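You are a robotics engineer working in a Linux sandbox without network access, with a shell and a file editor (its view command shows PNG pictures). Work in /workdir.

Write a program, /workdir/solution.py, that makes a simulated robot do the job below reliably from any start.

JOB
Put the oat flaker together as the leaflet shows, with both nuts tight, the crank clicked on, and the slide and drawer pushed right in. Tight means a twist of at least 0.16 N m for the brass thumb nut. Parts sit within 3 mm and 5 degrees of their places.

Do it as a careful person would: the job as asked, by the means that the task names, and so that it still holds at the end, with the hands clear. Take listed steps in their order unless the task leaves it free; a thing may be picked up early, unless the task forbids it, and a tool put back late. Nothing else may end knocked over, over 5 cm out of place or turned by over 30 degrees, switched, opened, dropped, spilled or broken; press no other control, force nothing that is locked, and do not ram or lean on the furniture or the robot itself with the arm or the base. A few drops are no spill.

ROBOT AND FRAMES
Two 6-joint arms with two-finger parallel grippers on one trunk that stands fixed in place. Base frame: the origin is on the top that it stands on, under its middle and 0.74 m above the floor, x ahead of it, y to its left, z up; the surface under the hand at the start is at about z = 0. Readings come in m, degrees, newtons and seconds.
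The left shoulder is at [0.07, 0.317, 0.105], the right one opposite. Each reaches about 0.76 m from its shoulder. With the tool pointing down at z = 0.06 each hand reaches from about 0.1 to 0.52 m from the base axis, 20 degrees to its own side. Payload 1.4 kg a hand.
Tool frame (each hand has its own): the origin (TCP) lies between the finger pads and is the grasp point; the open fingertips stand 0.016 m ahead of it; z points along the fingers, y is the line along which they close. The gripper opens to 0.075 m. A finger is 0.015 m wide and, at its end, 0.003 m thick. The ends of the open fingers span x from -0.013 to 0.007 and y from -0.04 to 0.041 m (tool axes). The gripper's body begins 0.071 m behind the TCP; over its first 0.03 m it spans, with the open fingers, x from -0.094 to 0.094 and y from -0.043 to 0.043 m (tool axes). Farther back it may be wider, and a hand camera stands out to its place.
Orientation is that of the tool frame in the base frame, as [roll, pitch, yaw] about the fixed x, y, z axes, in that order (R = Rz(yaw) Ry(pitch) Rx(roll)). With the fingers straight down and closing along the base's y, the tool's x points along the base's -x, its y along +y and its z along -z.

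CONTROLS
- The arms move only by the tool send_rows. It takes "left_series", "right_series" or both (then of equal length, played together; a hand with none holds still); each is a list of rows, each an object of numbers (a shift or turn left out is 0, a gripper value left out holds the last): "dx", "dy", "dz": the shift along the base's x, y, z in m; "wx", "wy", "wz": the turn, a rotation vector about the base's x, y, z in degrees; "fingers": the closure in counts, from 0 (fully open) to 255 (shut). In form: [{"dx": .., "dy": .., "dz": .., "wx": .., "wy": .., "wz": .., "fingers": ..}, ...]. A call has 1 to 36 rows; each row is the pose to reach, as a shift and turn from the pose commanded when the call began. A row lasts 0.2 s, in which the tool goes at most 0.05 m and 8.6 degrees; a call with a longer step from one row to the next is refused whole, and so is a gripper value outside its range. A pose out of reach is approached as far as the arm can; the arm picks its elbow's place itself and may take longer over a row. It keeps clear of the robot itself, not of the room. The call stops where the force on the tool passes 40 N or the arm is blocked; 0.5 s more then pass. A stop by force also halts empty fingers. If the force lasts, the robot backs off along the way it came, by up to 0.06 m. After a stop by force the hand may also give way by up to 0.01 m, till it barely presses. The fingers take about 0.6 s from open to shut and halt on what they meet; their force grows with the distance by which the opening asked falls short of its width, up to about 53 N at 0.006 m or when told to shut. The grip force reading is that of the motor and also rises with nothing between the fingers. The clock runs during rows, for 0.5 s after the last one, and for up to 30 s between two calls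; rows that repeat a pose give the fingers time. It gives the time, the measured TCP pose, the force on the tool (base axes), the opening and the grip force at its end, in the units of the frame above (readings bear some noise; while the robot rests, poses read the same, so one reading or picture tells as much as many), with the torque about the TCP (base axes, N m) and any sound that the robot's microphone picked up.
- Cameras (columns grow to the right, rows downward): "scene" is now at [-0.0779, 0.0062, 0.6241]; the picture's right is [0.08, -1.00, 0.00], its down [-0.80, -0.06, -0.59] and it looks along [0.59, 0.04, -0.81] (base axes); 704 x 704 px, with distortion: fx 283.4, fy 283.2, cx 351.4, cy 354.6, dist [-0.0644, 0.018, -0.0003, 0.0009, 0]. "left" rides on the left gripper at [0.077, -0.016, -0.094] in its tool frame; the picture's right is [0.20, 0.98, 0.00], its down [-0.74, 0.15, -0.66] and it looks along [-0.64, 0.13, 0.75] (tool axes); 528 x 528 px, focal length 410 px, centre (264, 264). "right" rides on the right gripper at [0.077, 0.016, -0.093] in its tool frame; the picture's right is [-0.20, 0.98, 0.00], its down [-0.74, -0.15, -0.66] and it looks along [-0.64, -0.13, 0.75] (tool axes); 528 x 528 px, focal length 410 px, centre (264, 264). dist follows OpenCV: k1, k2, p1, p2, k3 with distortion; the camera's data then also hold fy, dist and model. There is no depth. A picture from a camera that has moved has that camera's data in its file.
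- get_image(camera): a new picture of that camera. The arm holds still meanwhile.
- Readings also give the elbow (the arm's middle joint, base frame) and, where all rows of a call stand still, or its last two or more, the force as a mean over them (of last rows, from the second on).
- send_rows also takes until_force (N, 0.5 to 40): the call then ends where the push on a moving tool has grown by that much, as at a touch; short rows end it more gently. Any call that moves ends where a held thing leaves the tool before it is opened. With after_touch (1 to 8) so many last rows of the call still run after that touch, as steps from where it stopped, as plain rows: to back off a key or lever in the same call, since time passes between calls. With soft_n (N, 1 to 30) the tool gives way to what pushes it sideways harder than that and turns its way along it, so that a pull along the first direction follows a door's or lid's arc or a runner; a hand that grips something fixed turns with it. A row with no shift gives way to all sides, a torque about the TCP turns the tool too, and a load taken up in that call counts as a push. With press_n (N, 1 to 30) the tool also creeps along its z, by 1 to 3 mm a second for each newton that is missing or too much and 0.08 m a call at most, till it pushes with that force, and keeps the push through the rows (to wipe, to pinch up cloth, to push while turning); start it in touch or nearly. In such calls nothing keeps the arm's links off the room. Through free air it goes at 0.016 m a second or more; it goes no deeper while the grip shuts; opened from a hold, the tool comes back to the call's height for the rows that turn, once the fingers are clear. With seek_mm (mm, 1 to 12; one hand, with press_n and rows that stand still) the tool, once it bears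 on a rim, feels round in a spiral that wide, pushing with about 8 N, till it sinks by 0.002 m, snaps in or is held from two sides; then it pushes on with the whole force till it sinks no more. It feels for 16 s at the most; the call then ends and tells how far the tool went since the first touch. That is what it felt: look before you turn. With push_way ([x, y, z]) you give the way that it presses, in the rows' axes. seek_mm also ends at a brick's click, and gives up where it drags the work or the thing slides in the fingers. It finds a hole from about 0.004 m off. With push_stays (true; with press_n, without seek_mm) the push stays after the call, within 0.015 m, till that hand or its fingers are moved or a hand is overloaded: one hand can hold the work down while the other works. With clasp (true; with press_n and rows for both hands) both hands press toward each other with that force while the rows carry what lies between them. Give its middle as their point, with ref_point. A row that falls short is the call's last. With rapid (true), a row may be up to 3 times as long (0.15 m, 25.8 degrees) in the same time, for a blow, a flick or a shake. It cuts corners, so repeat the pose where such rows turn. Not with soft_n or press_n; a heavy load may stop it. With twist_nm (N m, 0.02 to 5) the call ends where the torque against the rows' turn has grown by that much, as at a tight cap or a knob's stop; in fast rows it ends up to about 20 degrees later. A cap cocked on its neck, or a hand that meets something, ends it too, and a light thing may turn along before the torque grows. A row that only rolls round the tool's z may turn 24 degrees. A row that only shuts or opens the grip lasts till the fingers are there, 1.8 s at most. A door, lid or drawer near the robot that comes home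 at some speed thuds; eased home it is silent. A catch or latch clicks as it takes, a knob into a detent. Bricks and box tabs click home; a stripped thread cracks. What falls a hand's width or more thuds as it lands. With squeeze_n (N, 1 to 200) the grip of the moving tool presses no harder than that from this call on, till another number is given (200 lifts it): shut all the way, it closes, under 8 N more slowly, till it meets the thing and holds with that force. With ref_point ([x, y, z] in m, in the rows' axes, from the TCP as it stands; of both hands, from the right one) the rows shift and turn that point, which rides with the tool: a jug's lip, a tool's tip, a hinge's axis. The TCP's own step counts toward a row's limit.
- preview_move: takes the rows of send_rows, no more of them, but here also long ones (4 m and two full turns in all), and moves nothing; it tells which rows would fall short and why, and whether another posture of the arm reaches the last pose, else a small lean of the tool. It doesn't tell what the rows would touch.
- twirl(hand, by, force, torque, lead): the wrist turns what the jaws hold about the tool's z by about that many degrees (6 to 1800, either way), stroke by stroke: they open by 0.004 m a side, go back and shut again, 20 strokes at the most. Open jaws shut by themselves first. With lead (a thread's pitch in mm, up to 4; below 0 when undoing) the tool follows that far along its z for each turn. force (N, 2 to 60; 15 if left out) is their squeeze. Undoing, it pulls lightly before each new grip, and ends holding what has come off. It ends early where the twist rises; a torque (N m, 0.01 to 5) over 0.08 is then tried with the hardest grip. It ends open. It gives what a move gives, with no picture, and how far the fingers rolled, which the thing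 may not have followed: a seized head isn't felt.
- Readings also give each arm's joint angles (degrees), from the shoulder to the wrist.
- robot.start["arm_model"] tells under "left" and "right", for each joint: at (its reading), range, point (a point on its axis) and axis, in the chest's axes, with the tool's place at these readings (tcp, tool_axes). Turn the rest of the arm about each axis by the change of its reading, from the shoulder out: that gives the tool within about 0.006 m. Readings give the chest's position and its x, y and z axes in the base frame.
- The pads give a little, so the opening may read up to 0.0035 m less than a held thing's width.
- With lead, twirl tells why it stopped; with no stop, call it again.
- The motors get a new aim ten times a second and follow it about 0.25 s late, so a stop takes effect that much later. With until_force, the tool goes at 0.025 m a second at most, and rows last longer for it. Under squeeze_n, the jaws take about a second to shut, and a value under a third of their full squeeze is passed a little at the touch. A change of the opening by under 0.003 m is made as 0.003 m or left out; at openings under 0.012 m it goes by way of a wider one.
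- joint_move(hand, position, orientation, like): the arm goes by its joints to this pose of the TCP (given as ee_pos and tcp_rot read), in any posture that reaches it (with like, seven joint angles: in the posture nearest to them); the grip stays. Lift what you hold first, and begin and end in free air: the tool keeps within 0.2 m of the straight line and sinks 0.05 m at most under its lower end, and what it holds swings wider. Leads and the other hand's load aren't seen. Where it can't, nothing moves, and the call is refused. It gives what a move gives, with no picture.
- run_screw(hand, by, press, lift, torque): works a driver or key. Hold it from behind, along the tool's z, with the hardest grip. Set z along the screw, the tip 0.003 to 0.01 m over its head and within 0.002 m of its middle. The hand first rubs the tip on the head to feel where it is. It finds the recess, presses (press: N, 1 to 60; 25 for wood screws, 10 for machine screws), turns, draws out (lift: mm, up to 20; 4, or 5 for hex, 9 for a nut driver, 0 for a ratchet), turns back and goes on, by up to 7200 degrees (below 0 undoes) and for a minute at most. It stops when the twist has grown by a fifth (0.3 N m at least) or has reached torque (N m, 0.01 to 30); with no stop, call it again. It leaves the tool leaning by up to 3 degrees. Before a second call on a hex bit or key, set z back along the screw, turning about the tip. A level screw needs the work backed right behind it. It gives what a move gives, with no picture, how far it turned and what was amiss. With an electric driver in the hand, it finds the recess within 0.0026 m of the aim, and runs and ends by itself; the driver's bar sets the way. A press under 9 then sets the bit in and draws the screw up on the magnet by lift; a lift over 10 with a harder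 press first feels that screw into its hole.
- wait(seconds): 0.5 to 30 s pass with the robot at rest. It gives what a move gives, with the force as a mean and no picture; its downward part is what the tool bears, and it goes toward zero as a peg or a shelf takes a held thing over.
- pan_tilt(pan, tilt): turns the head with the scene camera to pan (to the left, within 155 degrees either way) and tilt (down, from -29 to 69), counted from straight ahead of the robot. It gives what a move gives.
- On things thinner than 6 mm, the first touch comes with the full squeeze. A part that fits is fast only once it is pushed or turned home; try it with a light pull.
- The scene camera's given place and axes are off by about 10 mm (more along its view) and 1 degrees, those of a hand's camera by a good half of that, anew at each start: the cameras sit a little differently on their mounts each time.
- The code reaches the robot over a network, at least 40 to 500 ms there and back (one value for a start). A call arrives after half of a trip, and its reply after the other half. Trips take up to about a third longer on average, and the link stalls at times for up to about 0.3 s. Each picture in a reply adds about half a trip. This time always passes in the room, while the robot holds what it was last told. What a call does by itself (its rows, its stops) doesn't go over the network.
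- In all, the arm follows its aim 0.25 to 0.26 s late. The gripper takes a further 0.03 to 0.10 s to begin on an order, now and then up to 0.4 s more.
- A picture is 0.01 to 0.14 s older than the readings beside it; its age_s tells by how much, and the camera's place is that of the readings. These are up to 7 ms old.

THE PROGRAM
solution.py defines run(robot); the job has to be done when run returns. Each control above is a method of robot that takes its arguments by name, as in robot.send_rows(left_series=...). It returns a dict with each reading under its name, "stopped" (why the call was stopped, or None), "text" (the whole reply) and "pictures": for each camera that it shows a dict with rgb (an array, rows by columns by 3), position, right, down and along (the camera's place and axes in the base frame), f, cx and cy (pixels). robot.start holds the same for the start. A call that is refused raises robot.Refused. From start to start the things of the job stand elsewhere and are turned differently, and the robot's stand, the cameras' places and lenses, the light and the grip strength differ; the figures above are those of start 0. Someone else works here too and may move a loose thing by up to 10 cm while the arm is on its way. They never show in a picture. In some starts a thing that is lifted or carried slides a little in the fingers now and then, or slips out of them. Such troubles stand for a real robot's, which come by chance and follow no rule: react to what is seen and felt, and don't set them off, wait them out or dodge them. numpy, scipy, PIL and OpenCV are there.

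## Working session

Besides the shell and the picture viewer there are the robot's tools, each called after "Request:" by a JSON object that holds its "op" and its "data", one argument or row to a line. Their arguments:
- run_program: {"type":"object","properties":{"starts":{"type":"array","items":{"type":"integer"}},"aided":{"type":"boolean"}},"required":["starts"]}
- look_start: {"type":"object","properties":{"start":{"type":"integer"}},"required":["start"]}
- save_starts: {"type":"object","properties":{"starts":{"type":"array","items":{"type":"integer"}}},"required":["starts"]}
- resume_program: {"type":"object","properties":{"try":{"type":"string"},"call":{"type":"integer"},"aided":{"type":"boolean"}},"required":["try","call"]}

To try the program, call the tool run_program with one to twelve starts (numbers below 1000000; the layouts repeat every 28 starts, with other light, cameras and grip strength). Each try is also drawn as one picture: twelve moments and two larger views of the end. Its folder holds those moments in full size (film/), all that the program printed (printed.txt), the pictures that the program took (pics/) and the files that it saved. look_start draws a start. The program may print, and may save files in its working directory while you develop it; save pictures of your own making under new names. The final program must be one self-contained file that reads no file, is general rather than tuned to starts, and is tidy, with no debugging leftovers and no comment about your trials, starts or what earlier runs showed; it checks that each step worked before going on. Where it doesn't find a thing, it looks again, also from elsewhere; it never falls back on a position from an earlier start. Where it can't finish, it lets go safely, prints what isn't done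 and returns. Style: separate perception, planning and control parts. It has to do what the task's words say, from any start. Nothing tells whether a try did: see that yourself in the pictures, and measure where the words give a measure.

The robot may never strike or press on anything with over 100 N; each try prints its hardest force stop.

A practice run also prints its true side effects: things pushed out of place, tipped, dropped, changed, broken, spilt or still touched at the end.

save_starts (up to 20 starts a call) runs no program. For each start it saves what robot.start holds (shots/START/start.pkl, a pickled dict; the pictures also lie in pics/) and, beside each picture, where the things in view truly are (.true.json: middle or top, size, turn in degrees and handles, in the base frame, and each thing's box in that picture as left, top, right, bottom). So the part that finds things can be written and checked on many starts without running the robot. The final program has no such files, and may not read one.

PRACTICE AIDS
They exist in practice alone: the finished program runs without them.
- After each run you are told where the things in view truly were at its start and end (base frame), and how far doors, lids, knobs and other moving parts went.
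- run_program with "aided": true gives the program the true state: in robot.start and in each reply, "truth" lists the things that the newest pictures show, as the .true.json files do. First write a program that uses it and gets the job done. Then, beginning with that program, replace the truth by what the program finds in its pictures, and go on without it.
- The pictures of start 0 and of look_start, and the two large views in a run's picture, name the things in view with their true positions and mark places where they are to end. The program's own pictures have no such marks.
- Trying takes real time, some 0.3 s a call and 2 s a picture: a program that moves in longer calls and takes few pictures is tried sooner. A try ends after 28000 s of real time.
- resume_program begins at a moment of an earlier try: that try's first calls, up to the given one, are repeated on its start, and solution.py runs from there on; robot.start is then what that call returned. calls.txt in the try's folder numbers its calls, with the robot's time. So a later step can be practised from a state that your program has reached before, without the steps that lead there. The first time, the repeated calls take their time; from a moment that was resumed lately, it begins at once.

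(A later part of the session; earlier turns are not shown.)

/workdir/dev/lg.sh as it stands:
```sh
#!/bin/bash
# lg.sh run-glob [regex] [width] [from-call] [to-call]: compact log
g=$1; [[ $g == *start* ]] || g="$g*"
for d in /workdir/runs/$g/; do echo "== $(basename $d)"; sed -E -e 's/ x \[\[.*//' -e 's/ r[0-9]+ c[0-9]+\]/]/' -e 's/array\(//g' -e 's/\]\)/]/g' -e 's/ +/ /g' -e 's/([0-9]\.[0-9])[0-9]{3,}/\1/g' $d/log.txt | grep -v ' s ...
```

```bash
cd /workdir; cat src/c_parts.py src/b_shapes.py | head -290
```

```text
# =====================================================================================
# The things, in millimetres.  Each is drawn as it sits in the flaker: x to the back, y to the left.
# =====================================================================================

BOTH = (1, -1)
CHEEK_TOP, STUD_TOP, STUD_Y, SLOT_X, GROOVE_X = 130.5, 157.6, 51.3, 15.55, 38.15
SLOT_FLOOR, GROOVE_FLOOR, BASE_TOP, CHEEK_IN, CHEEK_OUT, CHEEK_END = 107.9, 78.8, 17.8, 39.35, 63.15, 50.0
HOPPER_TOP, HOPPER_FRONT, MOUTH = 106.2, 42.0, (20.1, 25.0)


def circle(axis, middle, radius, level):
    corners = ring(axis, middle, radius, level)
    return np.vstack([corners, corners[:1]])


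def knob(axis, middle, radius, start, end):
    edge = np.sign(end - start)
    return lathed(axis, middle, [(start, radius - 3), (start + edge, radius - 1), (start + 3 * edge, radius),
                                 (end - 3 * edge, radius), (end - edge, radius - 1), (end, radius - 3)], 0.3, 20)


def frame_shape():
    solids = [block((-75.3, 59.6), (-75.3, 75.3), (1.5, BASE_TOP)),
              block((41.8, CHEEK_END), (-CHEEK_IN, CHEEK_IN), (BASE_TOP, 76.1)), block((-3, 23), (-101, 101), (0, 7), 0)]
    for side in BOTH:
        ys, upper = (CHEEK_IN * side, CHEEK_OUT * side), (GROOVE_FLOOR, CHEEK_TOP)
        solids += [block((-CHEEK_END, CHEEK_END), ys, (BASE_TOP, GROOVE_FLOOR)),
                   block((-24.1, 24.1), ys, (GROOVE_FLOOR, SLOT_FLOOR)), block((-7, 7), ys, (SLOT_FLOOR, CHEEK_TOP)),
                   rod(2, (0, side * STUD_Y), 2.8, (CHEEK_TOP, STUD_TOP), 0.7, 18)]
        for end in BOTH:
            solids += [block((24.1 * end, 35.8 * end), ys, upper), block((40.5 * end, CHEEK_END * end), ys, upper),
                       block((35.8 * end, 40.5 * end), (44.3 * side, CHEEK_OUT * side), upper)]
    return Shape(solids, spacing=0.0025)


def bush_shape():
    solids = [block((-4.7, 4.7), (-15.4, 15.4), (0.3, 5.6), 0.6)]
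    for side in BOTH:
        solids.append(block((4.7 * side, 8 * side), (-15.4, 15.4), (0.3, 21.4)))
        solids += [block((8 * side, 10.85 * side), (13 * end, 15.4 * end), (0.3, 21.4)) for end in BOTH]
    return Shape(solids, spacing=0.001)


def roller_shape(right_end, *collar):
    drum = lathed(1, (0, 0), [(-34, 14), (-33, 15), (33, 15), (34, 14)], 0.6)
    return Shape([drum, rod(1, (0, 0), 4, (-right_end, 80), sides=18), *collar], spacing=0.0015)


def clamp_shape():
    feet = [block((end * SLOT_X - 3.3, end * SLOT_X + 3.3), (-8.1, 8.1), (-7.5, 0)) for end in BOTH]
    return Shape([block((-31, 31), (-12, 12), (0, 17)), *feet], [circle(2, (0, 0), 3.5, 17)], 0.001)


def crank_shape():
    grip = lathed(1, (0, -75), [(-20, 7.5), (-23, 9.6), (-72, 9.6), (-75, 7.5)], 0.7, 20)
    arm = Solid(np.vstack([ring(1, (0, z), 6.7, y, 16) for z in (0, -75) for y in (-19.7, -13.7)]))
    return Shape([rod(1, (0, 0), 10, (-19.7, 0)), arm, grip], spacing=0.0012)


def hopper_shape():
    solids = [block((31.8 * end, 35.2 * end), (-36, 36), (-6, 0), 0.5) for end in BOTH]
    sections = ((HOPPER_FRONT, 37.8, 40), (31.9, 20.8, 40), (60.2, 60.2, 92.7), (54.3, 54.3, 92.7))
    for side in BOTH:
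        wall = (54.3 * side, 60.2 * side)
        solids += [block(wall, (-60.2, 60.2), (92.7, HOPPER_TOP)), block((-54.3, 54.3), wall, (92.7, HOPPER_TOP)),
                   block((31.9 * side, HOPPER_FRONT * side), (-37.8, 37.8), (0, 40)),
                   block((-31.9, 31.9), (20.8 * side, 37.8 * side), (0, 40)),
                   Solid([(x * side, y * end, z) for x, y, z in sections for end in BOTH]),
                   Solid([(x * end, y * side, z) for x, y, z in sections for end in BOTH])]
    slot = [(-HOPPER_FRONT, 26.4 * side, MOUTH[level]) for side, level in ((1, 0), (-1, 0), (-1, 1), (1, 1), (1, 0))]
    return Shape(solids, [slot])


def slide_shape():
    return Shape([block((0, 78.2), (-25.5, 25.5), (0, 3.4)), block((-15.5, 0), (-14.45, 14.45), (0, 17.2))], spacing=0.0012)


def drawer_shape():
    solids = [block((0, 90.2), (-38.2, 38.2), (0, 3.5)), block((-7.85, 0), (-45.9, 45.9), (0, 56.5))]
    solids += [block((0, 90.2), (38.2 * side, 33.5 * side), (3.5, 51.2)) for side in BOTH]
    solids += [block(xs, (-33.5, 33.5), (3.5, 51.2)) for xs in ((0, 3.7), (85.5, 90.2))]
    return Shape(solids + [rod(0, (0, 29.8), 5.5, (-7.85, -18.7), 0.5, 18), knob(0, (0, 29.8), 11, -18.7, -30.1)])


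def lid_shape():
    return Shape([block((-61.2, 61.2), (-61.2, 61.2), (0, 7.8)), block((-53.2, 53.2), (-53.2, 53.2), (-6, 0), 0.3),
                  rod(2, (0, 0), 6.1, (7.8, 25.5), 0.5, 18), knob(2, (0, 0), 12.9, 25.5, 32.7)])


def rest_shape():
    bars = [block((-47, 47), (side * 46, side * 58), (0, 24), 0.5) for side in BOTH]
    return Shape(bars + [block((-12, 12), (-46, 46), (0, 4.2), 0.3)])


def leaflet_shape():
    board = [(x + thickness, y, z) for x, z in ((0, 0), (137, 264)) for y in (-211, 211) for thickness in (0, 2)]
    return Shape([Solid(board), block((2, 190), (-211, 211), (0, 3), 0)], spacing=0.006)


FRAME, BUSH, CLAMP, CRANK = frame_shape(), bush_shape(), clamp_shape(), crank_shape()
HOPPER, SLIDE, DRAWER, LID, REST = hopper_shape(), slide_shape(), drawer_shape(), lid_shape(), rest_shape()
SHORT_ROLLER = roller_shape(80)
LONG_ROLLER = roller_shape(92, rod(1, (0, 0), 8, (-80, -72), 1.5))
LEAFLET, BOWL = leaflet_shape(), Shape([lathed(2, (0, 0), [(0, 35), (35, 72), (74, 95)])], spacing=0.004)
GUARD = Shape([block((-1.9, 1.9), (-43.5, 43.5), (0, 60))], spacing=0.0015, clear=True)
GUARD_BLOCK = Shape([block((-38, 38), (-30, 30), (0, 17.7))])
NUT = Shape([rod(2, (0, 0), 11.9, (0, 16))], [circle(2, (0, 0), 4.1, z) for z in (0, 16)], 0.001)

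FINGER_OUTLINE = np.array([(-57.9, 2.86, -43.8), (-16.65, 0.05, 1.85), (-4.2, 0.05, 15.6), (6.1, 0.05, 15.65),
                           (6.85, 2.7, 16), (7, 7.55, -11.6), (7.1, 22.9, -48.8)])


@functools.lru_cache(maxsize=None)
def hand_shape(opening_mm):
    """The fingers and the gripper's body in the tool frame; they only hide other things."""
    knee = [(-28, 1, -11.6), (-28, 7.5, -11.6), (7, 0.5, -11.6), FINGER_OUTLINE[5]]
    blade = [*FINGER_OUTLINE[1:5], (-4.2, 2.7, 15.6), *knee]
    root = [(7.2, 30, -68), (7.2, 2.5, -68), (-85, 3, -68), (-85, 26, -68), *knee]
    solids = [Solid((np.array(points) + [0, opening_mm / 2, 0]) * [1, side, 1], 0)
              for points in (blade, root) for side in BOTH]
    return Shape(solids + [block((-97, 8), (-48, 48), (-92, -66), 0), rod(2, (-44, 0), 32, (-92, -180), 0, 8)])


def outline_shape(opening_mm):
    """The outline of the fingers as the hand's own camera sees it."""
    lines = [(FINGER_OUTLINE + [0, opening_mm / 2, 0]) * [1, side, 1] for side in BOTH]
    return Shape([block((-94, 8), (-48, 48), (-110, -100), 0)], lines, 0.001)


FINGER_SECTIONS = [(14.2, -5.4, 3), (11, -8.4, 3.3), (7, -12, 4), (2, -16.5, 5), (-4, -22, 6), (-12, -29, 8),
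                   (-22, -38, 12), (-34, -49, 17), (-48, -62, 23), (-60, -97, 25)]
BODY_SPHERES = [(x, y, -82, 20) for x in (-80, -45, -10) for y in (-26, 0, 26)] + [
    (-44, 0, -112, 34), (-44, 0, -150, 38), (10, 0, -112, 14), (35, 0, -110, 14), (60, 0, -108, 14)]


@functools.lru_cache(maxsize=None)
def hand_spheres(opening_mm, camera_y_mm):
    """Rows of x, y, z, radius that cover the hand, in the tool frame."""
    rows = BODY_SPHERES + [(87, camera_y_mm, -105, 20)]
    for z, far, thickness in FINGER_SECTIONS:
        radius = thickness / 2
        for x in np.linspace(far + radius, 7 - radius, int((7 - far - thickness) / max(4, 1.6 * radius)) + 2):
            rows += [(x, side * (opening_mm / 2 + radius), z, radius) for side in BOTH]
    return np.array(rows) * MM
# =====================================================================================
# Shapes: unions of convex solids, with the points on their edges that a camera can see
# =====================================================================================


class Solid:
    """Convex hull of points given in millimetres.  Shallow creases count only as outlines."""

    def __init__(self, points, weight=1.0):
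        self.points = np.array(points, float) * MM
        self.weight = weight
        hull = ConvexHull(self.points)
        self.planes = hull.equations[np.unique(np.round(hull.equations, 7), axis=0, return_index=True)[1]]
        self.edges = []
        for i, (corners, neighbours) in enumerate(zip(hull.simplices, hull.neighbors)):
            for k, j in enumerate(neighbours):
                normals = hull.equations[[i, j], :3]
                if i < j and normals[0] @ normals[1] < 0.99999:
                    self.edges.append((*self.points[np.delete(corners, k)], *normals))


def block(xs, ys, zs, weight=1.0):
    return Solid(list(itertools.product(xs, ys, zs)), weight)


def ring(axis, middle, radius, level, sides=28):
    """Corners of a circle around a line along the given axis (0, 1 or 2)."""
    angles = np.arange(sides) * 2 * np.pi / sides
    flat = np.array(middle) + radius * np.stack([np.cos(angles), np.sin(angles)], 1)
    return np.insert(flat, axis, level, axis=1)


def lathed(axis, middle, profile, weight=1.0, sides=28):
    """Solid of revolution; the profile lists (place along the axis, radius)."""
    return Solid(np.vstack([ring(axis, middle, radius, level, sides) for level, radius in profile]), weight)


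def rod(axis, middle, radius, ends, weight=1.0, sides=28):
    return lathed(axis, middle, [(end, radius) for end in ends], weight, sides)


class Shape:
    """Solids, plus lines drawn on them, sampled into edge points."""

    def __init__(self, solids, lines=(), spacing=0.002, clear=False):
        self.solids, self.clear = solids, clear
        corners = np.vstack([s.points for s in solids])
        self.low, self.high = corners.min(0), corners.max(0)
        self.middle = (self.low + self.high) / 2
        self.radius = np.linalg.norm(corners - self.middle, axis=1).max()
        self.planes = np.vstack([s.planes for s in solids])
        self.first_plane = np.cumsum([0] + [len(s.planes) for s in solids[:-1]])
        self.boxes = np.array([(s.points.min(0), s.points.max(0)) for s in solids])
        self.corners = corners
        edges = [(*edge, s.weight) for s in solids for edge in s.edges if s.weight > 0]
        for line in lines:
            line = np.array(line, float) * MM
            edges += [(a, b, 0 * X, 0 * X, 1.0) for a, b in zip(line, line[1:])]
        rows = []
        for a, b, n1, n2, weight in edges:
            n = max(1, int(round(norm(b - a) / spacing)))
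            share = weight * min(1.0, norm(b - a) / n / spacing)
            rows += [np.r_[a + (b - a) * (i + 0.5) / n, unit(b - a), n1, n2, share] for i in range(n)]
        rows = np.array(rows).reshape(-1, 13)
        rows = rows[self._on_crease(rows[:, :3], rows[:, 3:6], rows[:, 6:9], rows[:, 9:12])]
        self.points, self.tangents, self.weights = rows[:, :3], rows[:, 3:6], rows[:, 12]
        self.normals = rows[:, 6:12].reshape(-1, 2, 3)
        self.smooth = (self.normals[:, 0] * self.normals[:, 1]).sum(1) > 0.92

    def depth(self, points):
        """Roughly how far outside the shape the points are; negative inside."""
        heights = points @ self.planes[:, :3].T + self.planes[:, 3]
        return np.maximum.reduceat(heights, self.first_plane, axis=1).min(1)

    def distance(self, points):
        """Like depth, but close to the true distance off edges and corners too."""
        heights = np.maximum.reduceat(points @ self.planes[:, :3].T + self.planes[:, 3], self.first_plane, axis=1)
        beyond = np.maximum(np.maximum(self.boxes[:, 0] - points[:, None], points[:, None] - self.boxes[:, 1]), 0)
        return np.where(heights > 0, np.maximum(heights, np.sqrt((beyond * beyond).sum(2))), heights).min(1)

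    def spheres(self):
        """Rows of x, y, z, radius that stand for the shape when it is carried."""
        points = np.vstack([self.corners, self.points])
        cells = np.round(points / np.clip(self.radius / 5, 0.008, 0.018))
        points = points[np.unique(cells, axis=0, return_index=True)[1]]
        return np.c_[points, np.zeros(len(points))]

    def _on_crease(self, points, tangents, n1, n2):
        """Drops the edge points that are buried, or that lie on a flat joint of two solids."""
        if len(points) == 0:
            return np.zeros(0, bool)
        across = np.cross(tangents, n1)
        angles = (np.arange(24) + 0.37) * np.pi / 12
        filled = sum(self.depth(points + 5e-5 * (np.cos(a) * n1 + np.sin(a) * across)) < 0 for a in angles)
        shallow = (n1 * n2).sum(1) > 0.92
        return (filled < 24) & ((filled != 12) | shallow) | (np.abs(n1).sum(1) == 0)

    def hides(self, eye, points, grow=0.0):
        """Which of the points are behind the shape as seen from the eye, both in its own frame."""
        rays = points - eye
        length = np.linalg.norm(rays, axis=1)
        to_middle = self.middle - eye
        along = rays @ to_middle / length
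        near = (to_middle @ to_middle - along ** 2 < (self.radius + grow) ** 2) & (length > along - self.radius)
        hidden = np.zeros(len(points), bool)
        if near.any():
            height = self.planes[:, :3] @ eye + self.planes[:, 3] - grow + 4e-5
            slope = (rays[near] / length[near, None]) @ self.planes[:, :3].T
            reach = -height / np.where(np.abs(slope) < 1e-9, 1e-9, slope)
            enter = np.maximum.reduceat(np.where(slope <= -1e-9, reach, 0), self.first_plane, axis=1)
            leave = np.minimum.reduceat(np.where(slope > -1e-9, reach, 9), self.first_plane, axis=1)
            hidden[near] = ((enter < leave) & (enter < length[near, None] - 3e-4)).any(1)
        return hidden

    def seen_from(self, eye):
        """Indices of the edge points that the shape itself leaves visible from the eye."""
        facing = np.einsum("nkj,nj->nk", self.normals, eye - self.points) > 0
        drawn = ~self.normals.any(axis=(1, 2))
        index = np.flatnonzero(np.where(self.smooth, facing[:, 0] != facing[:, 1], facing.any(1) | drawn))
        return index[~self.hides(eye, self.points[index])]


def merged(members):
    """One shape out of pairs of a shape and its pose."""
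    return Shape([Solid(apply(T, solid.points) / MM, solid.weight) for shape, T in members for solid in shape.solids],
                 spacing=0.003)
```

Request:
{"op": "run_program", "data": {
  "starts": [28,29,33,34,36,38,39,40]
}}

```text
start 28: the program ran to its end; ended at 3166 s after 1109 calls; force stops 0; side effects: none; picture: runs/040_start28/film.png
truly, at the start (base frame, m): bronze bush middle [0.239, 0.005, 0.011], turned -32.0 degrees; bronze bush middle [0.336, 0.433, 0.011], turned -167.0 degrees; bronze bush middle [0.25, 0.19, 0.011], turned -81.0 degrees; bronze bush middle [0.273, 0.601, 0.011], turned -26.0 degrees; long roller middle [0.386, 0.261, 0.024], turned -168.0 degrees; short roller middle [0.446, 0.28, 0.024], turned 12.0 degrees; clear guard middle [0.22, 0.431, 0.035], turned -99.0 degrees; bearing clamp middle [0.472, 0.466, 0.012], turned -42.0 degrees; clear guard middle [0.267, 0.423, 0.035], turned -99.0 degrees; bearing clamp middle [0.296, 0.317, 0.012], turned 73.0 degrees; oat hopper middle [0.539, 0.021, 0.056], turned -166.0 degrees; feed slide middle [0.234, -0.181, 0.009], turned 147.0 degrees; hopper lid middle [0.536, -0.271, 0.02], turned -86.0 degrees; flake drawer middle [0.227, -0.362, 0.029], turned 21.0 degrees; brass thumb nut middle [0.119, -0.019, 0.008], turned 84.0 degrees; brass thumb nut middle [0.139, -0.115, 0.008], turned 13.0 degrees
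truly, at the end (base frame, m): bronze bush middle [0.365, 0.101, 0.119], turned 90.0 degrees; bronze bush middle [0.335, 0.101, 0.119], turned -90.0 degrees; bronze bush middle [0.365, -0.001, 0.119], turned -90.0 degrees; bronze bush middle [0.335, -0.001, 0.119], turned -90.0 degrees; long roller middle [0.335, 0.044, 0.118], turned 0.0 degrees; short roller middle [0.365, 0.049, 0.118], turned 0.0 degrees; clear guard middle [0.388, 0.05, 0.108], turned 90.0 degrees; bearing clamp middle [0.472, 0.466, 0.012], turned -42.0 degrees; clear guard middle [0.369, 0.382, 0.002], turned -158.0 degrees; bearing clamp middle [0.296, 0.317, 0.012], turned 73.0 degrees; oat hopper middle [0.539, 0.021, 0.056], turned -166.0 degrees; feed slide middle [0.234, -0.181, 0.009], turned 147.0 degrees; hopper lid middle [0.536, -0.271, 0.02], turned -86.0 degrees; flake drawer middle [0.227, -0.362, 0.029], turned 21.0 degrees; brass thumb nut middle [0.119, -0.019, 0.008], turned 84.0 degrees; brass thumb nut middle [0.139, -0.115, 0.008], turned 13.0 degrees
Gave up: no guard is to be found.
Not done: front guard, left clamp, right clamp, left nut, right nut, crank, hopper, slide, drawer, lid.

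start 29: the program ran to its end; ended at 2095 s after 781 calls; force stops 0; side effects: none; picture: runs/040_start29/film.png
truly, at the start (base frame, m): bronze bush middle [0.482, -0.019, 0.011], turned -1.0 degrees; bronze bush middle [0.478, 0.14, 0.011], turned -65.0 degrees; bronze bush middle [0.494, 0.08, 0.011], turned 53.0 degrees; bronze bush middle [0.23, 0.149, 0.011], turned 110.0 degrees; long roller middle [0.443, 0.306, 0.024], turned 172.0 degrees; short roller middle [0.506, 0.304, 0.024], turned -8.0 degrees; clear guard middle [0.272, 0.337, 0.035], turned -120.0 degrees; bearing clamp middle [0.295, 0.553, 0.012], turned 78.0 degrees; clear guard middle [0.313, 0.312, 0.035], turned -120.0 degrees; oat hopper middle [0.602, -0.169, 0.056], turned -155.0 degrees; feed slide middle [0.305, -0.265, 0.009], turned 64.0 degrees; hopper lid middle [0.469, -0.355, 0.02], turned 15.0 degrees; flake drawer middle [0.291, -0.402, 0.029], turned -6.0 degrees; brass thumb nut middle [0.198, 0.009, 0.008], turned 67.0 degrees; brass thumb nut middle [0.157, -0.102, 0.008], turned -155.0 degrees; flaker crank middle [0.43, -0.092, 0.01], turned -8.0 degrees
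truly, at the end (base frame, m): bronze bush middle [0.335, -0.001, 0.119], turned -90.0 degrees; bronze bush middle [0.335, 0.101, 0.119], turned 90.0 degrees; bronze bush middle [0.366, 0.101, 0.119], turned 90.0 degrees; bronze bush middle [0.366, -0.001, 0.119], turned 90.0 degrees; long roller middle [0.366, 0.044, 0.118], turned 0.0 degrees; short roller middle [0.335, 0.05, 0.118], turned 180.0 degrees; clear guard middle [0.272, 0.337, 0.035], turned -120.0 degrees; bearing clamp middle [0.295, 0.553, 0.012], turned 78.0 degrees; clear guard middle [0.313, 0.312, 0.035], turned -120.0 degrees; bearing clamp middle [0.369, 0.574, 0.012], turned 157.0 degrees; oat hopper middle [0.602, -0.169, 0.056], turned -155.0 degrees; feed slide middle [0.305, -0.265, 0.009], turned 64.0 degrees; hopper lid middle [0.469, -0.355, 0.02], turned 15.0 degrees; flake drawer middle [0.291, -0.402, 0.029], turned -6.0 degrees; brass thumb nut middle [0.198, 0.009, 0.008], turned 67.0 degrees; brass thumb nut middle [0.157, -0.102, 0.008], turned -155.0 degrees
Gave up: no long roller is to be found.
Not done: long roller, back guard, front guard, left clamp, right clamp, left nut, right nut, crank, hopper, slide, drawer, lid.

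start 33: the program ran to its end; ended at 158 s after 78 calls; force stops 0; side effects: none; picture: runs/040_start33/film.png
truly, at the start (base frame, m): bronze bush middle [0.141, 0.125, 0.011], turned 119.0 degrees; bronze bush middle [0.196, 0.124, 0.011], turned -42.0 degrees; bronze bush middle [0.46, 0.024, 0.011], turned -19.0 degrees; bronze bush middle [0.52, 0.269, 0.011], turned 163.0 degrees; long roller middle [0.379, 0.205, 0.024], turned 170.0 degrees; short roller middle [0.441, 0.2, 0.024], turned -10.0 degrees; clear guard middle [0.254, 0.311, 0.035], turned -116.0 degrees; bearing clamp middle [0.522, 0.086, 0.012], turned -7.0 degrees; clear guard middle [0.297, 0.29, 0.035], turned -116.0 degrees; bearing clamp middle [0.486, 0.455, 0.012], turned -92.0 degrees; oat hopper middle [0.609, -0.131, 0.056], turned 101.0 degrees; feed slide middle [0.39, -0.192, 0.009], turned -82.0 degrees; hopper lid middle [0.534, -0.346, 0.02], turned -87.0 degrees; flake drawer middle [0.367, -0.449, 0.029], turned 60.0 degrees; brass thumb nut middle [0.247, -0.266, 0.008], turned -16.0 degrees; brass thumb nut middle [0.14, -0.185, 0.008], turned -161.0 degrees
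truly, at the end (base frame, m): bronze bush middle [0.141, 0.125, 0.011], turned 119.0 degrees; bronze bush middle [0.196, 0.124, 0.011], turned -42.0 degrees; bronze bush middle [0.465, 0.062, 0.011], turned 30.0 degrees; bronze bush middle [0.52, 0.269, 0.011], turned 163.0 degrees; long roller middle [0.379, 0.205, 0.024], turned 170.0 degrees; short roller middle [0.441, 0.2, 0.024], turned -10.0 degrees; clear guard middle [0.254, 0.311, 0.035], turned -116.0 degrees; bearing clamp middle [0.522, 0.086, 0.012], turned -7.0 degrees; clear guard middle [0.297, 0.29, 0.035], turned -116.0 degrees; bearing clamp middle [0.486, 0.455, 0.012], turned -92.0 degrees; oat hopper middle [0.609, -0.131, 0.056], turned 101.0 degrees; feed slide middle [0.39, -0.192, 0.009], turned -82.0 degrees; hopper lid middle [0.534, -0.346, 0.02], turned -87.0 degrees; flake drawer middle [0.367, -0.449, 0.029], turned 60.0 degrees; brass thumb nut middle [0.247, -0.266, 0.008], turned -16.0 degrees; brass thumb nut middle [0.14, -0.185, 0.008], turned -161.0 degrees
Gave up: no hand can take the bush to its place.
Not done: back left bush, back right bush, front left bush, front right bush, short roller, long roller, back guard, front guard, left clamp, right clamp, left nut, right nut, crank, hopper, slide, drawer, lid.

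start 34: the program ran to its end; ended at 328 s after 129 calls; force stops 0; side effects: none; picture: runs/040_start34/film.png
truly, at the start (base frame, m): bronze bush middle [0.233, 0.066, 0.011], turned 162.0 degrees; bronze bush middle [0.414, 0.45, 0.011], turned -173.0 degrees; bronze bush middle [0.122, 0.205, 0.011], turned -66.0 degrees; bronze bush middle [0.235, 0.236, 0.011], turned -50.0 degrees; long roller middle [0.433, 0.16, 0.024], turned -165.0 degrees; short roller middle [0.492, 0.182, 0.024], turned 15.0 degrees; clear guard middle [0.277, 0.367, 0.035], turned -114.0 degrees; clear guard middle [0.321, 0.348, 0.035], turned -114.0 degrees; bearing clamp middle [0.472, 0.496, 0.012], turned -176.0 degrees; oat hopper middle [0.522, -0.16, 0.056], turned -5.0 degrees; feed slide middle [0.231, -0.265, 0.009], turned 75.0 degrees; hopper lid middle [0.428, -0.457, 0.02], turned -90.0 degrees; flake drawer middle [0.225, -0.445, 0.029], turned 15.0 degrees; brass thumb nut middle [0.121, -0.002, 0.008], turned -150.0 degrees; brass thumb nut middle [0.164, -0.18, 0.008], turned -147.0 degrees; flaker crank middle [0.296, -0.152, 0.01], turned -6.0 degrees
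truly, at the end (base frame, m): bronze bush middle [0.365, 0.051, 0.119], turned -90.0 degrees; bronze bush middle [0.414, 0.45, 0.011], turned -173.0 degrees; bronze bush middle [0.122, 0.205, 0.011], turned -66.0 degrees; bronze bush middle [0.365, -0.051, 0.119], turned -90.0 degrees; long roller middle [0.433, 0.16, 0.024], turned -165.0 degrees; short roller middle [0.492, 0.182, 0.024], turned 15.0 degrees; clear guard middle [0.277, 0.367, 0.035], turned -114.0 degrees; bearing clamp middle [0.298, 0.519, 0.012], turned -75.0 degrees; clear guard middle [0.321, 0.348, 0.035], turned -114.0 degrees; bearing clamp middle [0.472, 0.496, 0.012], turned -176.0 degrees; oat hopper middle [0.522, -0.16, 0.056], turned -5.0 degrees; feed slide middle [0.231, -0.265, 0.009], turned 75.0 degrees; hopper lid middle [0.428, -0.457, 0.02], turned -90.0 degrees; flake drawer middle [0.225, -0.445, 0.029], turned 15.0 degrees; brass thumb nut middle [0.121, -0.002, 0.008], turned -150.0 degrees; brass thumb nut middle [0.164, -0.18, 0.008], turned -147.0 degrees
Gave up: an arm was stopped: right hand out of reach, approached as far as the arm can.
Not done: front left bush, front right bush, short roller, long roller, back guard, front guard, left clamp, right clamp, left nut, right nut, crank, hopper, slide, drawer, lid.

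start 36: the program ran to its end; ended at 1176 s after 575 calls; force stops 0; side effects: none; picture: runs/040_start36/film.png
truly, at the start (base frame, m): bronze bush middle [0.437, 0.125, 0.011], turned -43.0 degrees; bronze bush middle [0.449, 0.473, 0.011], turned 40.0 degrees; bronze bush middle [0.451, -0.136, 0.011], turned -96.0 degrees; bronze bush middle [0.384, 0.405, 0.011], turned 69.0 degrees; long roller middle [0.393, 0.259, 0.024], turned 160.0 degrees; short roller middle [0.453, 0.244, 0.024], turned -20.0 degrees; clear guard middle [0.236, 0.263, 0.035], turned -60.0 degrees; bearing clamp middle [0.293, 0.396, 0.012], turned -78.0 degrees; clear guard middle [0.277, 0.288, 0.035], turned -60.0 degrees; oat hopper middle [0.589, -0.246, 0.056], turned -78.0 degrees; feed slide middle [0.38, -0.26, 0.009], turned -100.0 degrees; hopper lid middle [0.472, -0.437, 0.02], turned -170.0 degrees; flake drawer middle [0.294, -0.432, 0.029], turned -138.0 degrees; brass thumb nut middle [0.243, -0.241, 0.008], turned -57.0 degrees; brass thumb nut middle [0.188, -0.235, 0.008], turned -80.0 degrees; flaker crank middle [0.306, -0.165, 0.01], turned 6.0 degrees
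truly, at the end (base frame, m): bronze bush middle [0.366, 0.051, 0.119], turned 90.0 degrees; bronze bush middle [0.335, -0.051, 0.119], turned 90.0 degrees; bronze bush middle [0.366, -0.051, 0.119], turned -90.0 degrees; bronze bush middle [0.334, 0.051, 0.119], turned 90.0 degrees; long roller middle [0.334, -0.005, 0.118], turned -180.0 degrees; short roller middle [0.366, 0.0, 0.118], turned 0.0 degrees; clear guard middle [0.388, 0.0, 0.108], turned -90.0 degrees; bearing clamp middle [0.35, 0.051, 0.136], turned -90.0 degrees; clear guard middle [0.312, 0.0, 0.108], turned -90.0 degrees; bearing clamp middle [0.35, -0.05, 0.136], turned 90.0 degrees; oat hopper middle [0.589, -0.246, 0.056], turned -78.0 degrees; feed slide middle [0.38, -0.26, 0.009], turned -100.0 degrees; hopper lid middle [0.472, -0.437, 0.02], turned -170.0 degrees; flake drawer middle [0.294, -0.432, 0.029], turned -138.0 degrees; brass thumb nut middle [0.35, 0.051, 0.156], turned -19.0 degrees; brass thumb nut middle [0.35, -0.051, 0.156], turned -170.0 degrees
Gave up: no hand can take the crank to its place.
Not done: crank, hopper, slide, drawer, lid.

start 38: the program ran to its end; ended at 260 s after 121 calls; force stops 0; side effects: none; picture: runs/040_start38/film.png
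truly, at the start (base frame, m): bronze bush middle [0.413, 0.337, 0.011], turned -59.0 degrees; bronze bush middle [0.228, 0.097, 0.011], turned 179.0 degrees; bronze bush middle [0.478, -0.035, 0.011], turned -59.0 degrees; bronze bush middle [0.197, 0.0, 0.011], turned 48.0 degrees; long roller middle [0.454, 0.15, 0.024], turned -174.0 degrees; short roller middle [0.516, 0.162, 0.024], turned 6.0 degrees; clear guard middle [0.33, 0.237, 0.035], turned -79.0 degrees; clear guard middle [0.377, 0.247, 0.035], turned -79.0 degrees; bearing clamp middle [0.498, 0.338, 0.012], turned 158.0 degrees; oat hopper middle [0.492, -0.168, 0.056], turned 150.0 degrees; feed slide middle [0.211, -0.377, 0.009], turned -71.0 degrees; hopper lid middle [0.466, -0.366, 0.02], turned -93.0 degrees; flake drawer middle [0.256, -0.542, 0.029], turned -48.0 degrees; brass thumb nut middle [0.092, -0.085, 0.008], turned -55.0 degrees; brass thumb nut middle [0.282, -0.11, 0.008], turned 71.0 degrees; flaker crank middle [0.33, -0.2, 0.01], turned -2.0 degrees
truly, at the end (base frame, m): bronze bush middle [0.413, 0.337, 0.011], turned -59.0 degrees; bronze bush middle [0.365, -0.051, 0.119], turned 90.0 degrees; bronze bush middle [0.478, -0.035, 0.011], turned -59.0 degrees; bronze bush middle [0.365, 0.051, 0.119], turned 90.0 degrees; long roller middle [0.454, 0.15, 0.024], turned -174.0 degrees; short roller middle [0.516, 0.162, 0.024], turned 6.0 degrees; clear guard middle [0.33, 0.237, 0.035], turned -79.0 degrees; bearing clamp middle [0.152, 0.38, 0.012], turned -161.0 degrees; clear guard middle [0.377, 0.247, 0.035], turned -79.0 degrees; bearing clamp middle [0.498, 0.338, 0.012], turned 158.0 degrees; oat hopper middle [0.492, -0.168, 0.056], turned 150.0 degrees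; feed slide middle [0.211, -0.377, 0.009], turned -71.0 degrees; hopper lid middle [0.466, -0.366, 0.02], turned -93.0 degrees; flake drawer middle [0.256, -0.542, 0.029], turned -48.0 degrees; brass thumb nut middle [0.092, -0.085, 0.008], turned -55.0 degrees; brass thumb nut middle [0.282, -0.11, 0.008], turned 71.0 degrees
Gave up: no hand can take the bush to its place.
Not done: front left bush, front right bush, short roller, long roller, back guard, front guard, left clamp, right clamp, left nut, right nut, crank, hopper, slide, drawer, lid.

start 39: the program ran to its end; ended at 792 s after 433 calls; force stops 0; side effects: none; picture: runs/040_start39/film.png
truly, at the start (base frame, m): bronze bush middle [0.309, 0.017, 0.011], turned -19.0 degrees; bronze bush middle [0.221, 0.162, 0.011], turned -131.0 degrees; bronze bush middle [0.311, 0.292, 0.011], turned 97.0 degrees; bronze bush middle [0.189, -0.083, 0.011], turned 166.0 degrees; long roller middle [0.445, 0.142, 0.024], turned 177.0 degrees; short roller middle [0.508, 0.144, 0.024], turned -3.0 degrees; clear guard middle [0.328, 0.192, 0.035], turned -107.0 degrees; bearing clamp middle [0.487, 0.301, 0.012], turned 40.0 degrees; clear guard middle [0.374, 0.179, 0.035], turned -107.0 degrees; bearing clamp middle [0.085, 0.141, 0.012], turned 100.0 degrees; oat hopper middle [0.612, -0.171, 0.056], turned 150.0 degrees; feed slide middle [0.403, -0.39, 0.009], turned -144.0 degrees; hopper lid middle [0.59, -0.439, 0.02], turned -69.0 degrees; flake drawer middle [0.193, -0.479, 0.029], turned 145.0 degrees; brass thumb nut middle [0.205, -0.232, 0.008], turned -34.0 degrees; brass thumb nut middle [0.235, -0.179, 0.008], turned -16.0 degrees
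truly, at the end (base frame, m): bronze bush middle [0.365, -0.049, 0.119], turned -90.0 degrees; bronze bush middle [0.335, -0.049, 0.119], turned 90.0 degrees; bronze bush middle [0.335, -0.151, 0.119], turned -90.0 degrees; bronze bush middle [0.365, -0.151, 0.119], turned 90.0 degrees; long roller middle [0.335, -0.105, 0.118], turned 180.0 degrees; short roller middle [0.365, -0.1, 0.118], turned 180.0 degrees; clear guard middle [0.312, -0.1, 0.108], turned -90.0 degrees; bearing clamp middle [0.349, -0.151, 0.136], turned 90.0 degrees; clear guard middle [0.388, -0.1, 0.108], turned -90.0 degrees; bearing clamp middle [0.35, -0.049, 0.136], turned -90.0 degrees; oat hopper middle [0.612, -0.171, 0.056], turned 150.0 degrees; feed slide middle [0.403, -0.39, 0.009], turned -144.0 degrees; hopper lid middle [0.59, -0.439, 0.02], turned -69.0 degrees; flake drawer middle [0.193, -0.479, 0.029], turned 145.0 degrees; brass thumb nut middle [0.35, -0.151, 0.162], turned -6.0 degrees; brass thumb nut middle [0.35, -0.049, 0.156], turned -10.0 degrees
/workdir/src/h_planning.py:17: RuntimeWarning: invalid value encountered in divide
  out = np.cross(along, across / np.linalg.norm(across, axis=2, keepdims=True))

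start 40: the program ran to its end; ended at 813 s after 432 calls; force stops 0; side effects: none; picture: runs/040_start40/film.png
truly, at the start (base frame, m): bronze bush middle [0.101, 0.066, 0.011], turned -95.0 degrees; bronze bush middle [0.474, -0.126, 0.011], turned -31.0 degrees; bronze bush middle [0.233, 0.14, 0.011], turned 89.0 degrees; bronze bush middle [0.234, 0.067, 0.011], turned 81.0 degrees; long roller middle [0.403, 0.058, 0.024], turned -145.0 degrees; short roller middle [0.451, 0.098, 0.024], turned 35.0 degrees; clear guard middle [0.365, 0.296, 0.035], turned -79.0 degrees; bearing clamp middle [0.19, 0.229, 0.012], turned -107.0 degrees; clear guard middle [0.412, 0.306, 0.035], turned -79.0 degrees; bearing clamp middle [0.489, 0.359, 0.012], turned -132.0 degrees; oat hopper middle [0.592, -0.155, 0.056], turned -119.0 degrees; feed slide middle [0.338, -0.345, 0.009], turned 100.0 degrees; hopper lid middle [0.582, -0.341, 0.02], turned -35.0 degrees; flake drawer middle [0.382, -0.509, 0.029], turned -126.0 degrees; brass thumb nut middle [0.149, -0.184, 0.008], turned 10.0 degrees; brass thumb nut middle [0.233, -0.4, 0.008], turned -86.0 degrees
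truly, at the end (base frame, m): bronze bush middle [0.335, -0.151, 0.119], turned 90.0 degrees; bronze bush middle [0.365, -0.049, 0.119], turned -90.0 degrees; bronze bush middle [0.335, -0.049, 0.119], turned 90.0 degrees; bronze bush middle [0.365, -0.151, 0.119], turned 90.0 degrees; long roller middle [0.335, -0.106, 0.118], turned -180.0 degrees; short roller middle [0.365, -0.099, 0.118], turned 180.0 degrees; clear guard middle [0.388, -0.1, 0.108], turned -90.0 degrees; bearing clamp middle [0.35, -0.049, 0.136], turned -90.0 degrees; clear guard middle [0.312, -0.1, 0.108], turned -90.0 degrees; bearing clamp middle [0.35, -0.151, 0.136], turned -90.0 degrees; oat hopper middle [0.592, -0.155, 0.056], turned -119.0 degrees; feed slide middle [0.338, -0.345, 0.009], turned 100.0 degrees; hopper lid middle [0.582, -0.341, 0.02], turned -35.0 degrees; flake drawer middle [0.382, -0.509, 0.029], turned -126.0 degrees; brass thumb nut middle [0.35, -0.049, 0.156], turned -48.0 degrees; brass thumb nut middle [0.35, -0.151, 0.162], turned -25.0 degrees
/workdir/src/h_planning.py:17: RuntimeWarning: invalid value encountered in divide
  out = np.cross(along, across / np.linalg.norm(across, axis=2, keepdims=True))
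```

```bash
cd /workdir; dev/lg.sh 040 'TROUBLE|GAVE|Error|call |CHECK|END' 150 | awk '/^==/{n=0} {k=$0; sub(/^\[[0-9]+ [0-9]+s\] /,"",k); if (k!=last) print; last=k}' | grep -v 'CHECKPOINT.*\(bush\|calib\)' | head -150
```

```text
== 040_start28
[174 296s] CHECKPOINT short roller
[202 339s] CHECKPOINT long roller
[275 456s] TROUBLE back guard the guard does not go in
[286 484s] TROUBLE back guard the guard is not where it lay
[406 840s] CHECKPOINT back guard
[476 1069s] TROUBLE front guard no guard is to be found
[1107 3158s] GAVE UP Traceback (most recent call last):
[1109 3166s] END
== 040_start29
[182 296s] CHECKPOINT short roller
[207 333s] TROUBLE long roller the long roller sits badly
[218 368s] TROUBLE long roller the hand cannot get at the long roller
[288 579s] TROUBLE long roller no long roller is to be found
[779 2086s] GAVE UP Traceback (most recent call last):
[781 2095s] END
== 040_start33
[51 112s] call send_rows {} stopped: stopped in row 4 (left hand): the held thing left the tool; the commanded pose is now the measured one | stopped 
[51 112s] TROUBLE back left bush an arm was stopped: stopped in row 4 (left hand): the held thing left the tool; the commanded pose is now the measure
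[60 135s] TROUBLE back left bush no hand can take the bush to its place
[77 152s] GAVE UP Traceback (most recent call last):
[78 158s] END
== 040_start34
[86 192s] call send_rows {} stopped: None | left hand out of reach, approached as far as the arm can: row 2 (row 2: the arm would meet the robot's bod
[86 192s] TROUBLE front left bush an arm was stopped: left hand out of reach, approached as far as the arm can
[90 203s] call send_rows {} stopped: None | left hand out of reach, approached as far as the arm can: row 34 (row 34: the arm would meet the robot's b
[90 203s] TROUBLE front left bush an arm was stopped: left hand out of reach, approached as far as the arm can
[94 213s] call send_rows {} stopped: None | left hand out of reach, approached as far as the arm can: row 3 (row 3: the arm would meet the robot's bod
[94 213s] TROUBLE front left bush an arm was stopped: left hand out of reach, approached as far as the arm can
[99 229s] call send_rows {} stopped: None | right hand out of reach, approached as far as the arm can: row 33 (row 33: the arm would meet the other ar
[99 229s] TROUBLE front left bush an arm was stopped: right hand out of reach, approached as far as the arm can
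[104 248s] call send_rows {} stopped: None | left hand out of reach, approached as far as the arm can: row 18 (row 18: the arm would meet the robot's 
[104 248s] TROUBLE front left bush an arm was stopped: left hand out of reach, approached as far as the arm can
[108 261s] call send_rows {} stopped: None | left hand out of reach, approached as far as the arm can: row 32 (row 32: the arm would meet the robot's 
[108 261s] TROUBLE front left bush an arm was stopped: left hand out of reach, approached as far as the arm can
[112 272s] call send_rows {} stopped: stopped in row 10 (left hand): the arm was blocked (arm near the robot's body); the commanded pose is now the me
[112 272s] TROUBLE front left bush an arm was stopped: stopped in row 10 (left hand): the arm was blocked (arm near the robot's body); the commanded p
[116 278s] call send_rows {} stopped: None | left hand out of reach, approached as far as the arm can: row 6 (row 6: the arm would meet the robot's bo
[116 278s] TROUBLE front left bush an arm was stopped: left hand out of reach, approached as far as the arm can
[121 294s] call send_rows {} stopped: None | left hand out of reach, approached as far as the arm can: row 11 (row 11: the arm would meet the robot's 
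[121 294s] TROUBLE front left bush an arm was stopped: left hand out of reach, approached as far as the arm can
[127 319s] call send_rows {} stopped: None | right hand out of reach, approached as far as the arm can: row 33 (row 33: the arm would meet the robot's
[127 319s] TROUBLE front left bush an arm was stopped: right hand out of reach, approached as far as the arm can
[127 319s] GAVE UP Traceback (most recent call last):
[129 328s] END
== 040_start36
[60 119s] call send_rows {} stopped: None | left hand out of reach, approached as far as the arm can: row 2 (row 2: the arm would meet the robot's bod
[61 120s] TROUBLE back left bush the hand cannot get at the bush
[182 319s] CHECKPOINT short roller
[207 357s] CHECKPOINT long roller
[228 386s] CHECKPOINT back guard
[247 410s] CHECKPOINT front guard
[272 449s] CHECKPOINT left clamp
[295 485s] CHECKPOINT right clamp
[385 722s] CHECKPOINT left nut
[519 1080s] CHECKPOINT right nut
[522 1082s] TROUBLE crank no free way for the right arm
[552 1135s] TROUBLE crank the crank is not in its place
[559 1155s] TROUBLE crank no hand can take the crank to its place
[574 1170s] GAVE UP Traceback (most recent call last):
[575 1176s] END
== 040_start38
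[44 100s] TROUBLE back left bush no hand can take the bush to its place
[96 205s] TROUBLE front left bush the bush is not where it lay
[102 226s] TROUBLE front left bush no hand can take the bush to its place
[119 252s] GAVE UP Traceback (most recent call last):
[121 260s] END
== 040_start39
[187 344s] CHECKPOINT short roller
[212 380s] CHECKPOINT long roller
[245 425s] CHECKPOINT back guard
[265 455s] CHECKPOINT front guard
[287 495s] CHECKPOINT left clamp
[321 548s] CHECKPOINT right clamp
[328 559s] TROUBLE left nut the hand cannot get at the nut
[415 768s] CHECKPOINT left nut
[433 792s] Traceback (most recent call last):
ValueError: data must be finite, check for nan or inf values
== 040_start40
[170 331s] CHECKPOINT short roller
[193 360s] CHECKPOINT long roller
[214 392s] CHECKPOINT back guard
[233 421s] CHECKPOINT front guard
[266 478s] CHECKPOINT left clamp
[300 537s] CHECKPOINT right clamp
[306 548s] call send_rows {} stopped: None | right hand out of reach, approached as far as the arm can: row 5 (row 5: the arm would meet the robot's b
[307 549s] TROUBLE left nut the hand cannot get at the nut
[414 788s] CHECKPOINT left nut
[432 813s] Traceback (most recent call last):
ValueError: data must be finite, check for nan or inf values
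```

```bash
cd /workdir; dev/lg.sh 040_start28 'entered|hover|moves|closed|fit|TROUBLE' 150 202 290 | head -60; ls runs/040_start28/o02[0-9]*.jpg | wc -l
```

```text
== 040_start28
[202 339s] fit inspect long roller 0.74/124 frame 0.82/485
[204 344s] fit locate full guard block full guard block 0.78/233
[206 346s] fit locate guard guard 0.95/212
[206 346s] moves guard [248.19 428.49 35.01] [('left', 16, [ 0.01, -0.34, -0.94], [376.88, 57.11])]
[208 350s] fit before grasp guard 0.78/147
[210 354s] closed 3.2 3.8 [-1.49 0.11 -0.48 0.13 0.01 -0.27] [-0.2 -0.5 1.1]
[212 355s] fit sight guard 0.80/136
[214 361s] fit sight guard 0.76/136 frame 0.85/307
[216 363s] fit sight guard 0.76/136 frame 0.80/328
[216 363s] hover [-2.81 0.21 -2.87 0.02 0.5 0.06]
[217 367s] entered 0 short 12.9 [-1.14 0.37 13.6 -0.77 -1.5 0.24] [-3.1 0.9 2.8]
[220 370s] fit sight guard 0.77/136 frame 0.80/326
[220 370s] hover [-2.91 1.44 -3.14 0.37 0.42 0.3 ]
[221 373s] entered 1 short 13.5 [-1.04 1.68 13.85 -0.38 -1.31 0.26] [-2.5 1.3 3.2]
[227 384s] fit sight guard 0.75/287 frame 0.75/706
[227 384s] hover [-3.4 0.93 -1.69 -0.09 0.32 0.26]
[228 388s] entered 2 short 13.4 [-11.61 -3.49 14.28 -1.1 -0.14 -2.36] [-5.6 1.2 0.9]
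[232 391s] fit sight guard 0.76/287 frame 0.73/712
[232 391s] hover [-2.46 0.44 -1.99 0.37 0.37 0.32]
[233 395s] entered 3 short 13.3 [-10.9 -3.17 14.2 -1.16 -0.69 -2.37] [-6.7 -0.2 1.1]
[237 398s] fit sight guard 0.77/288 frame 0.73/710
[237 398s] hover [-2.95 0.63 -2.67 0.3 0.35 0.19]
[238 402s] entered 4 short 13.3 [-10.96 -4.18 14.18 -1.12 -0.71 -2.4 ] [-5.6 1.7 1.4]
[242 406s] fit sight guard 0.78/288 frame 0.73/710
[242 406s] hover [-3.53 0.8 -2.78 0.49 0.6 0.04]
[243 410s] entered 5 short 13.0 [-10.25 -3.52 13.89 -1.13 -0.59 -2.22] [-6.8 1.5 1.7]
[247 413s] fit sight guard 0.76/308 frame 0.74/702
[247 413s] hover [-2.84 0.17 -0.2 0.02 0.2 0.23]
[248 417s] entered 6 short 12.8 [-11.82 -5.6 13.81 -1.3 -0.5 -2.76] [-7.6 2. 1.2]
[252 420s] fit sight guard 0.77/310 frame 0.74/702
[252 420s] hover [-1.82 0.57 -3.08 0.2 0.32 0.09]
[253 424s] entered 7 short 13.2 [-10.5 -5.02 14.24 -1.4 -0.54 -2.58] [-6.8 1.3 0.2]
[257 427s] fit sight guard 0.77/308 frame 0.75/700
[257 427s] hover [-2.05 1.03 -1.42 0.16 0.41 0.3 ]
[258 432s] entered 8 short 12.5 [-10.28 -5.42 13.56 -1.41 -0.58 -2.55] [-7.3 0.9 0.3]
[262 435s] fit sight guard 0.77/309 frame 0.74/717
[262 435s] hover [-3.36 -0.93 -2.02 0.14 0.31 -0.02]
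[263 439s] entered 9 short 13.2 [-11.19 -3.08 14.23 -1.31 -0.55 -2.52] [-7.3 1.5 1.2]
[267 442s] fit sight guard 0.79/308 frame 0.74/709
[267 442s] hover [-2.52 0.28 -2.69 0.18 0.43 0.24]
[268 446s] entered 10 short 12.9 [-11.03 -4.36 13.89 -1.22 -0.5 -2.47] [-5.6 1.6 1.1]
[272 449s] fit sight guard 0.78/307 frame 0.75/704
[272 449s] hover [-1.71 1.03 -1.17 -0.05 0.07 0.05]
[273 454s] entered 11 short 13.1 [-11.13 -2.91 13.89 -0.99 -0.41 -2.45] [-7. 1.1 1.4]
[275 456s] TROUBLE back guard the guard does not go in
[283 473s] fit locate guard guard 0.48/262
[286 484s] fit locate guard guard 0.28/247
[286 484s] TROUBLE back guard the guard is not where it lay
30
```

```bash
cd /workdir; ls runs/040_start28/o02[12]*.jpg | xargs -n1 basename | tr '\n' ' '; cat dev/ov.py | head -30; python3 dev/ov.py 040_start28 3 520 'o0216*' 'o0227*' 'o0232*'
```

```text
o0212_sight.jpg o0214_sight.jpg o0216_sight.jpg o0220_sight.jpg o0227_sight.jpg o0227_sight_b.jpg """ov.py run cols size pattern... : sheet of overlays"""
import sys,glob,cv2,numpy as np,os
run=sys.argv[1]; D=sorted(glob.glob('/workdir/runs/*/'))[-1] if run=='-' else sorted(glob.glob(f'/workdir/runs/{run}/') or glob.glob(f'/workdir/runs/{run}*/'))[0]
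cols,size=int(sys.argv[2]),int(sys.argv[3]); ims=[]
for p in sys.argv[4:]:
    p,*box=p.split(':')
    for f in sorted(glob.glob(D+p+'*jpg')+glob.glob(D+p+'*.png')):
        im=cv2.imread(f)
        if f.endswith(('left.png','right.png')): im=im[::-1,::-1]
        if box: x,y,w=[int(float(v)*im.shape[0]) for v in box[0].split(',')]; im=im[y:y+w,x:x+w]
        im=cv2.resize(im,(size,size),interpolation=cv2.INTER_AREA if size<im.shape[0] else cv2.INTER_CUBIC); cv2.putText(im,os.path.basename(f)[:-4],(4,16),0,.5,(0,255,255),1); ims.append(im)
ims=ims[:24]
while len(ims)%cols: ims.append(np.zeros_like(ims[0]))
cv2.imwrite('/workdir/view/a.png',np.vstack([np.hstack(ims[i:i+cols]) for i in range(0,len(ims),cols)]))
```

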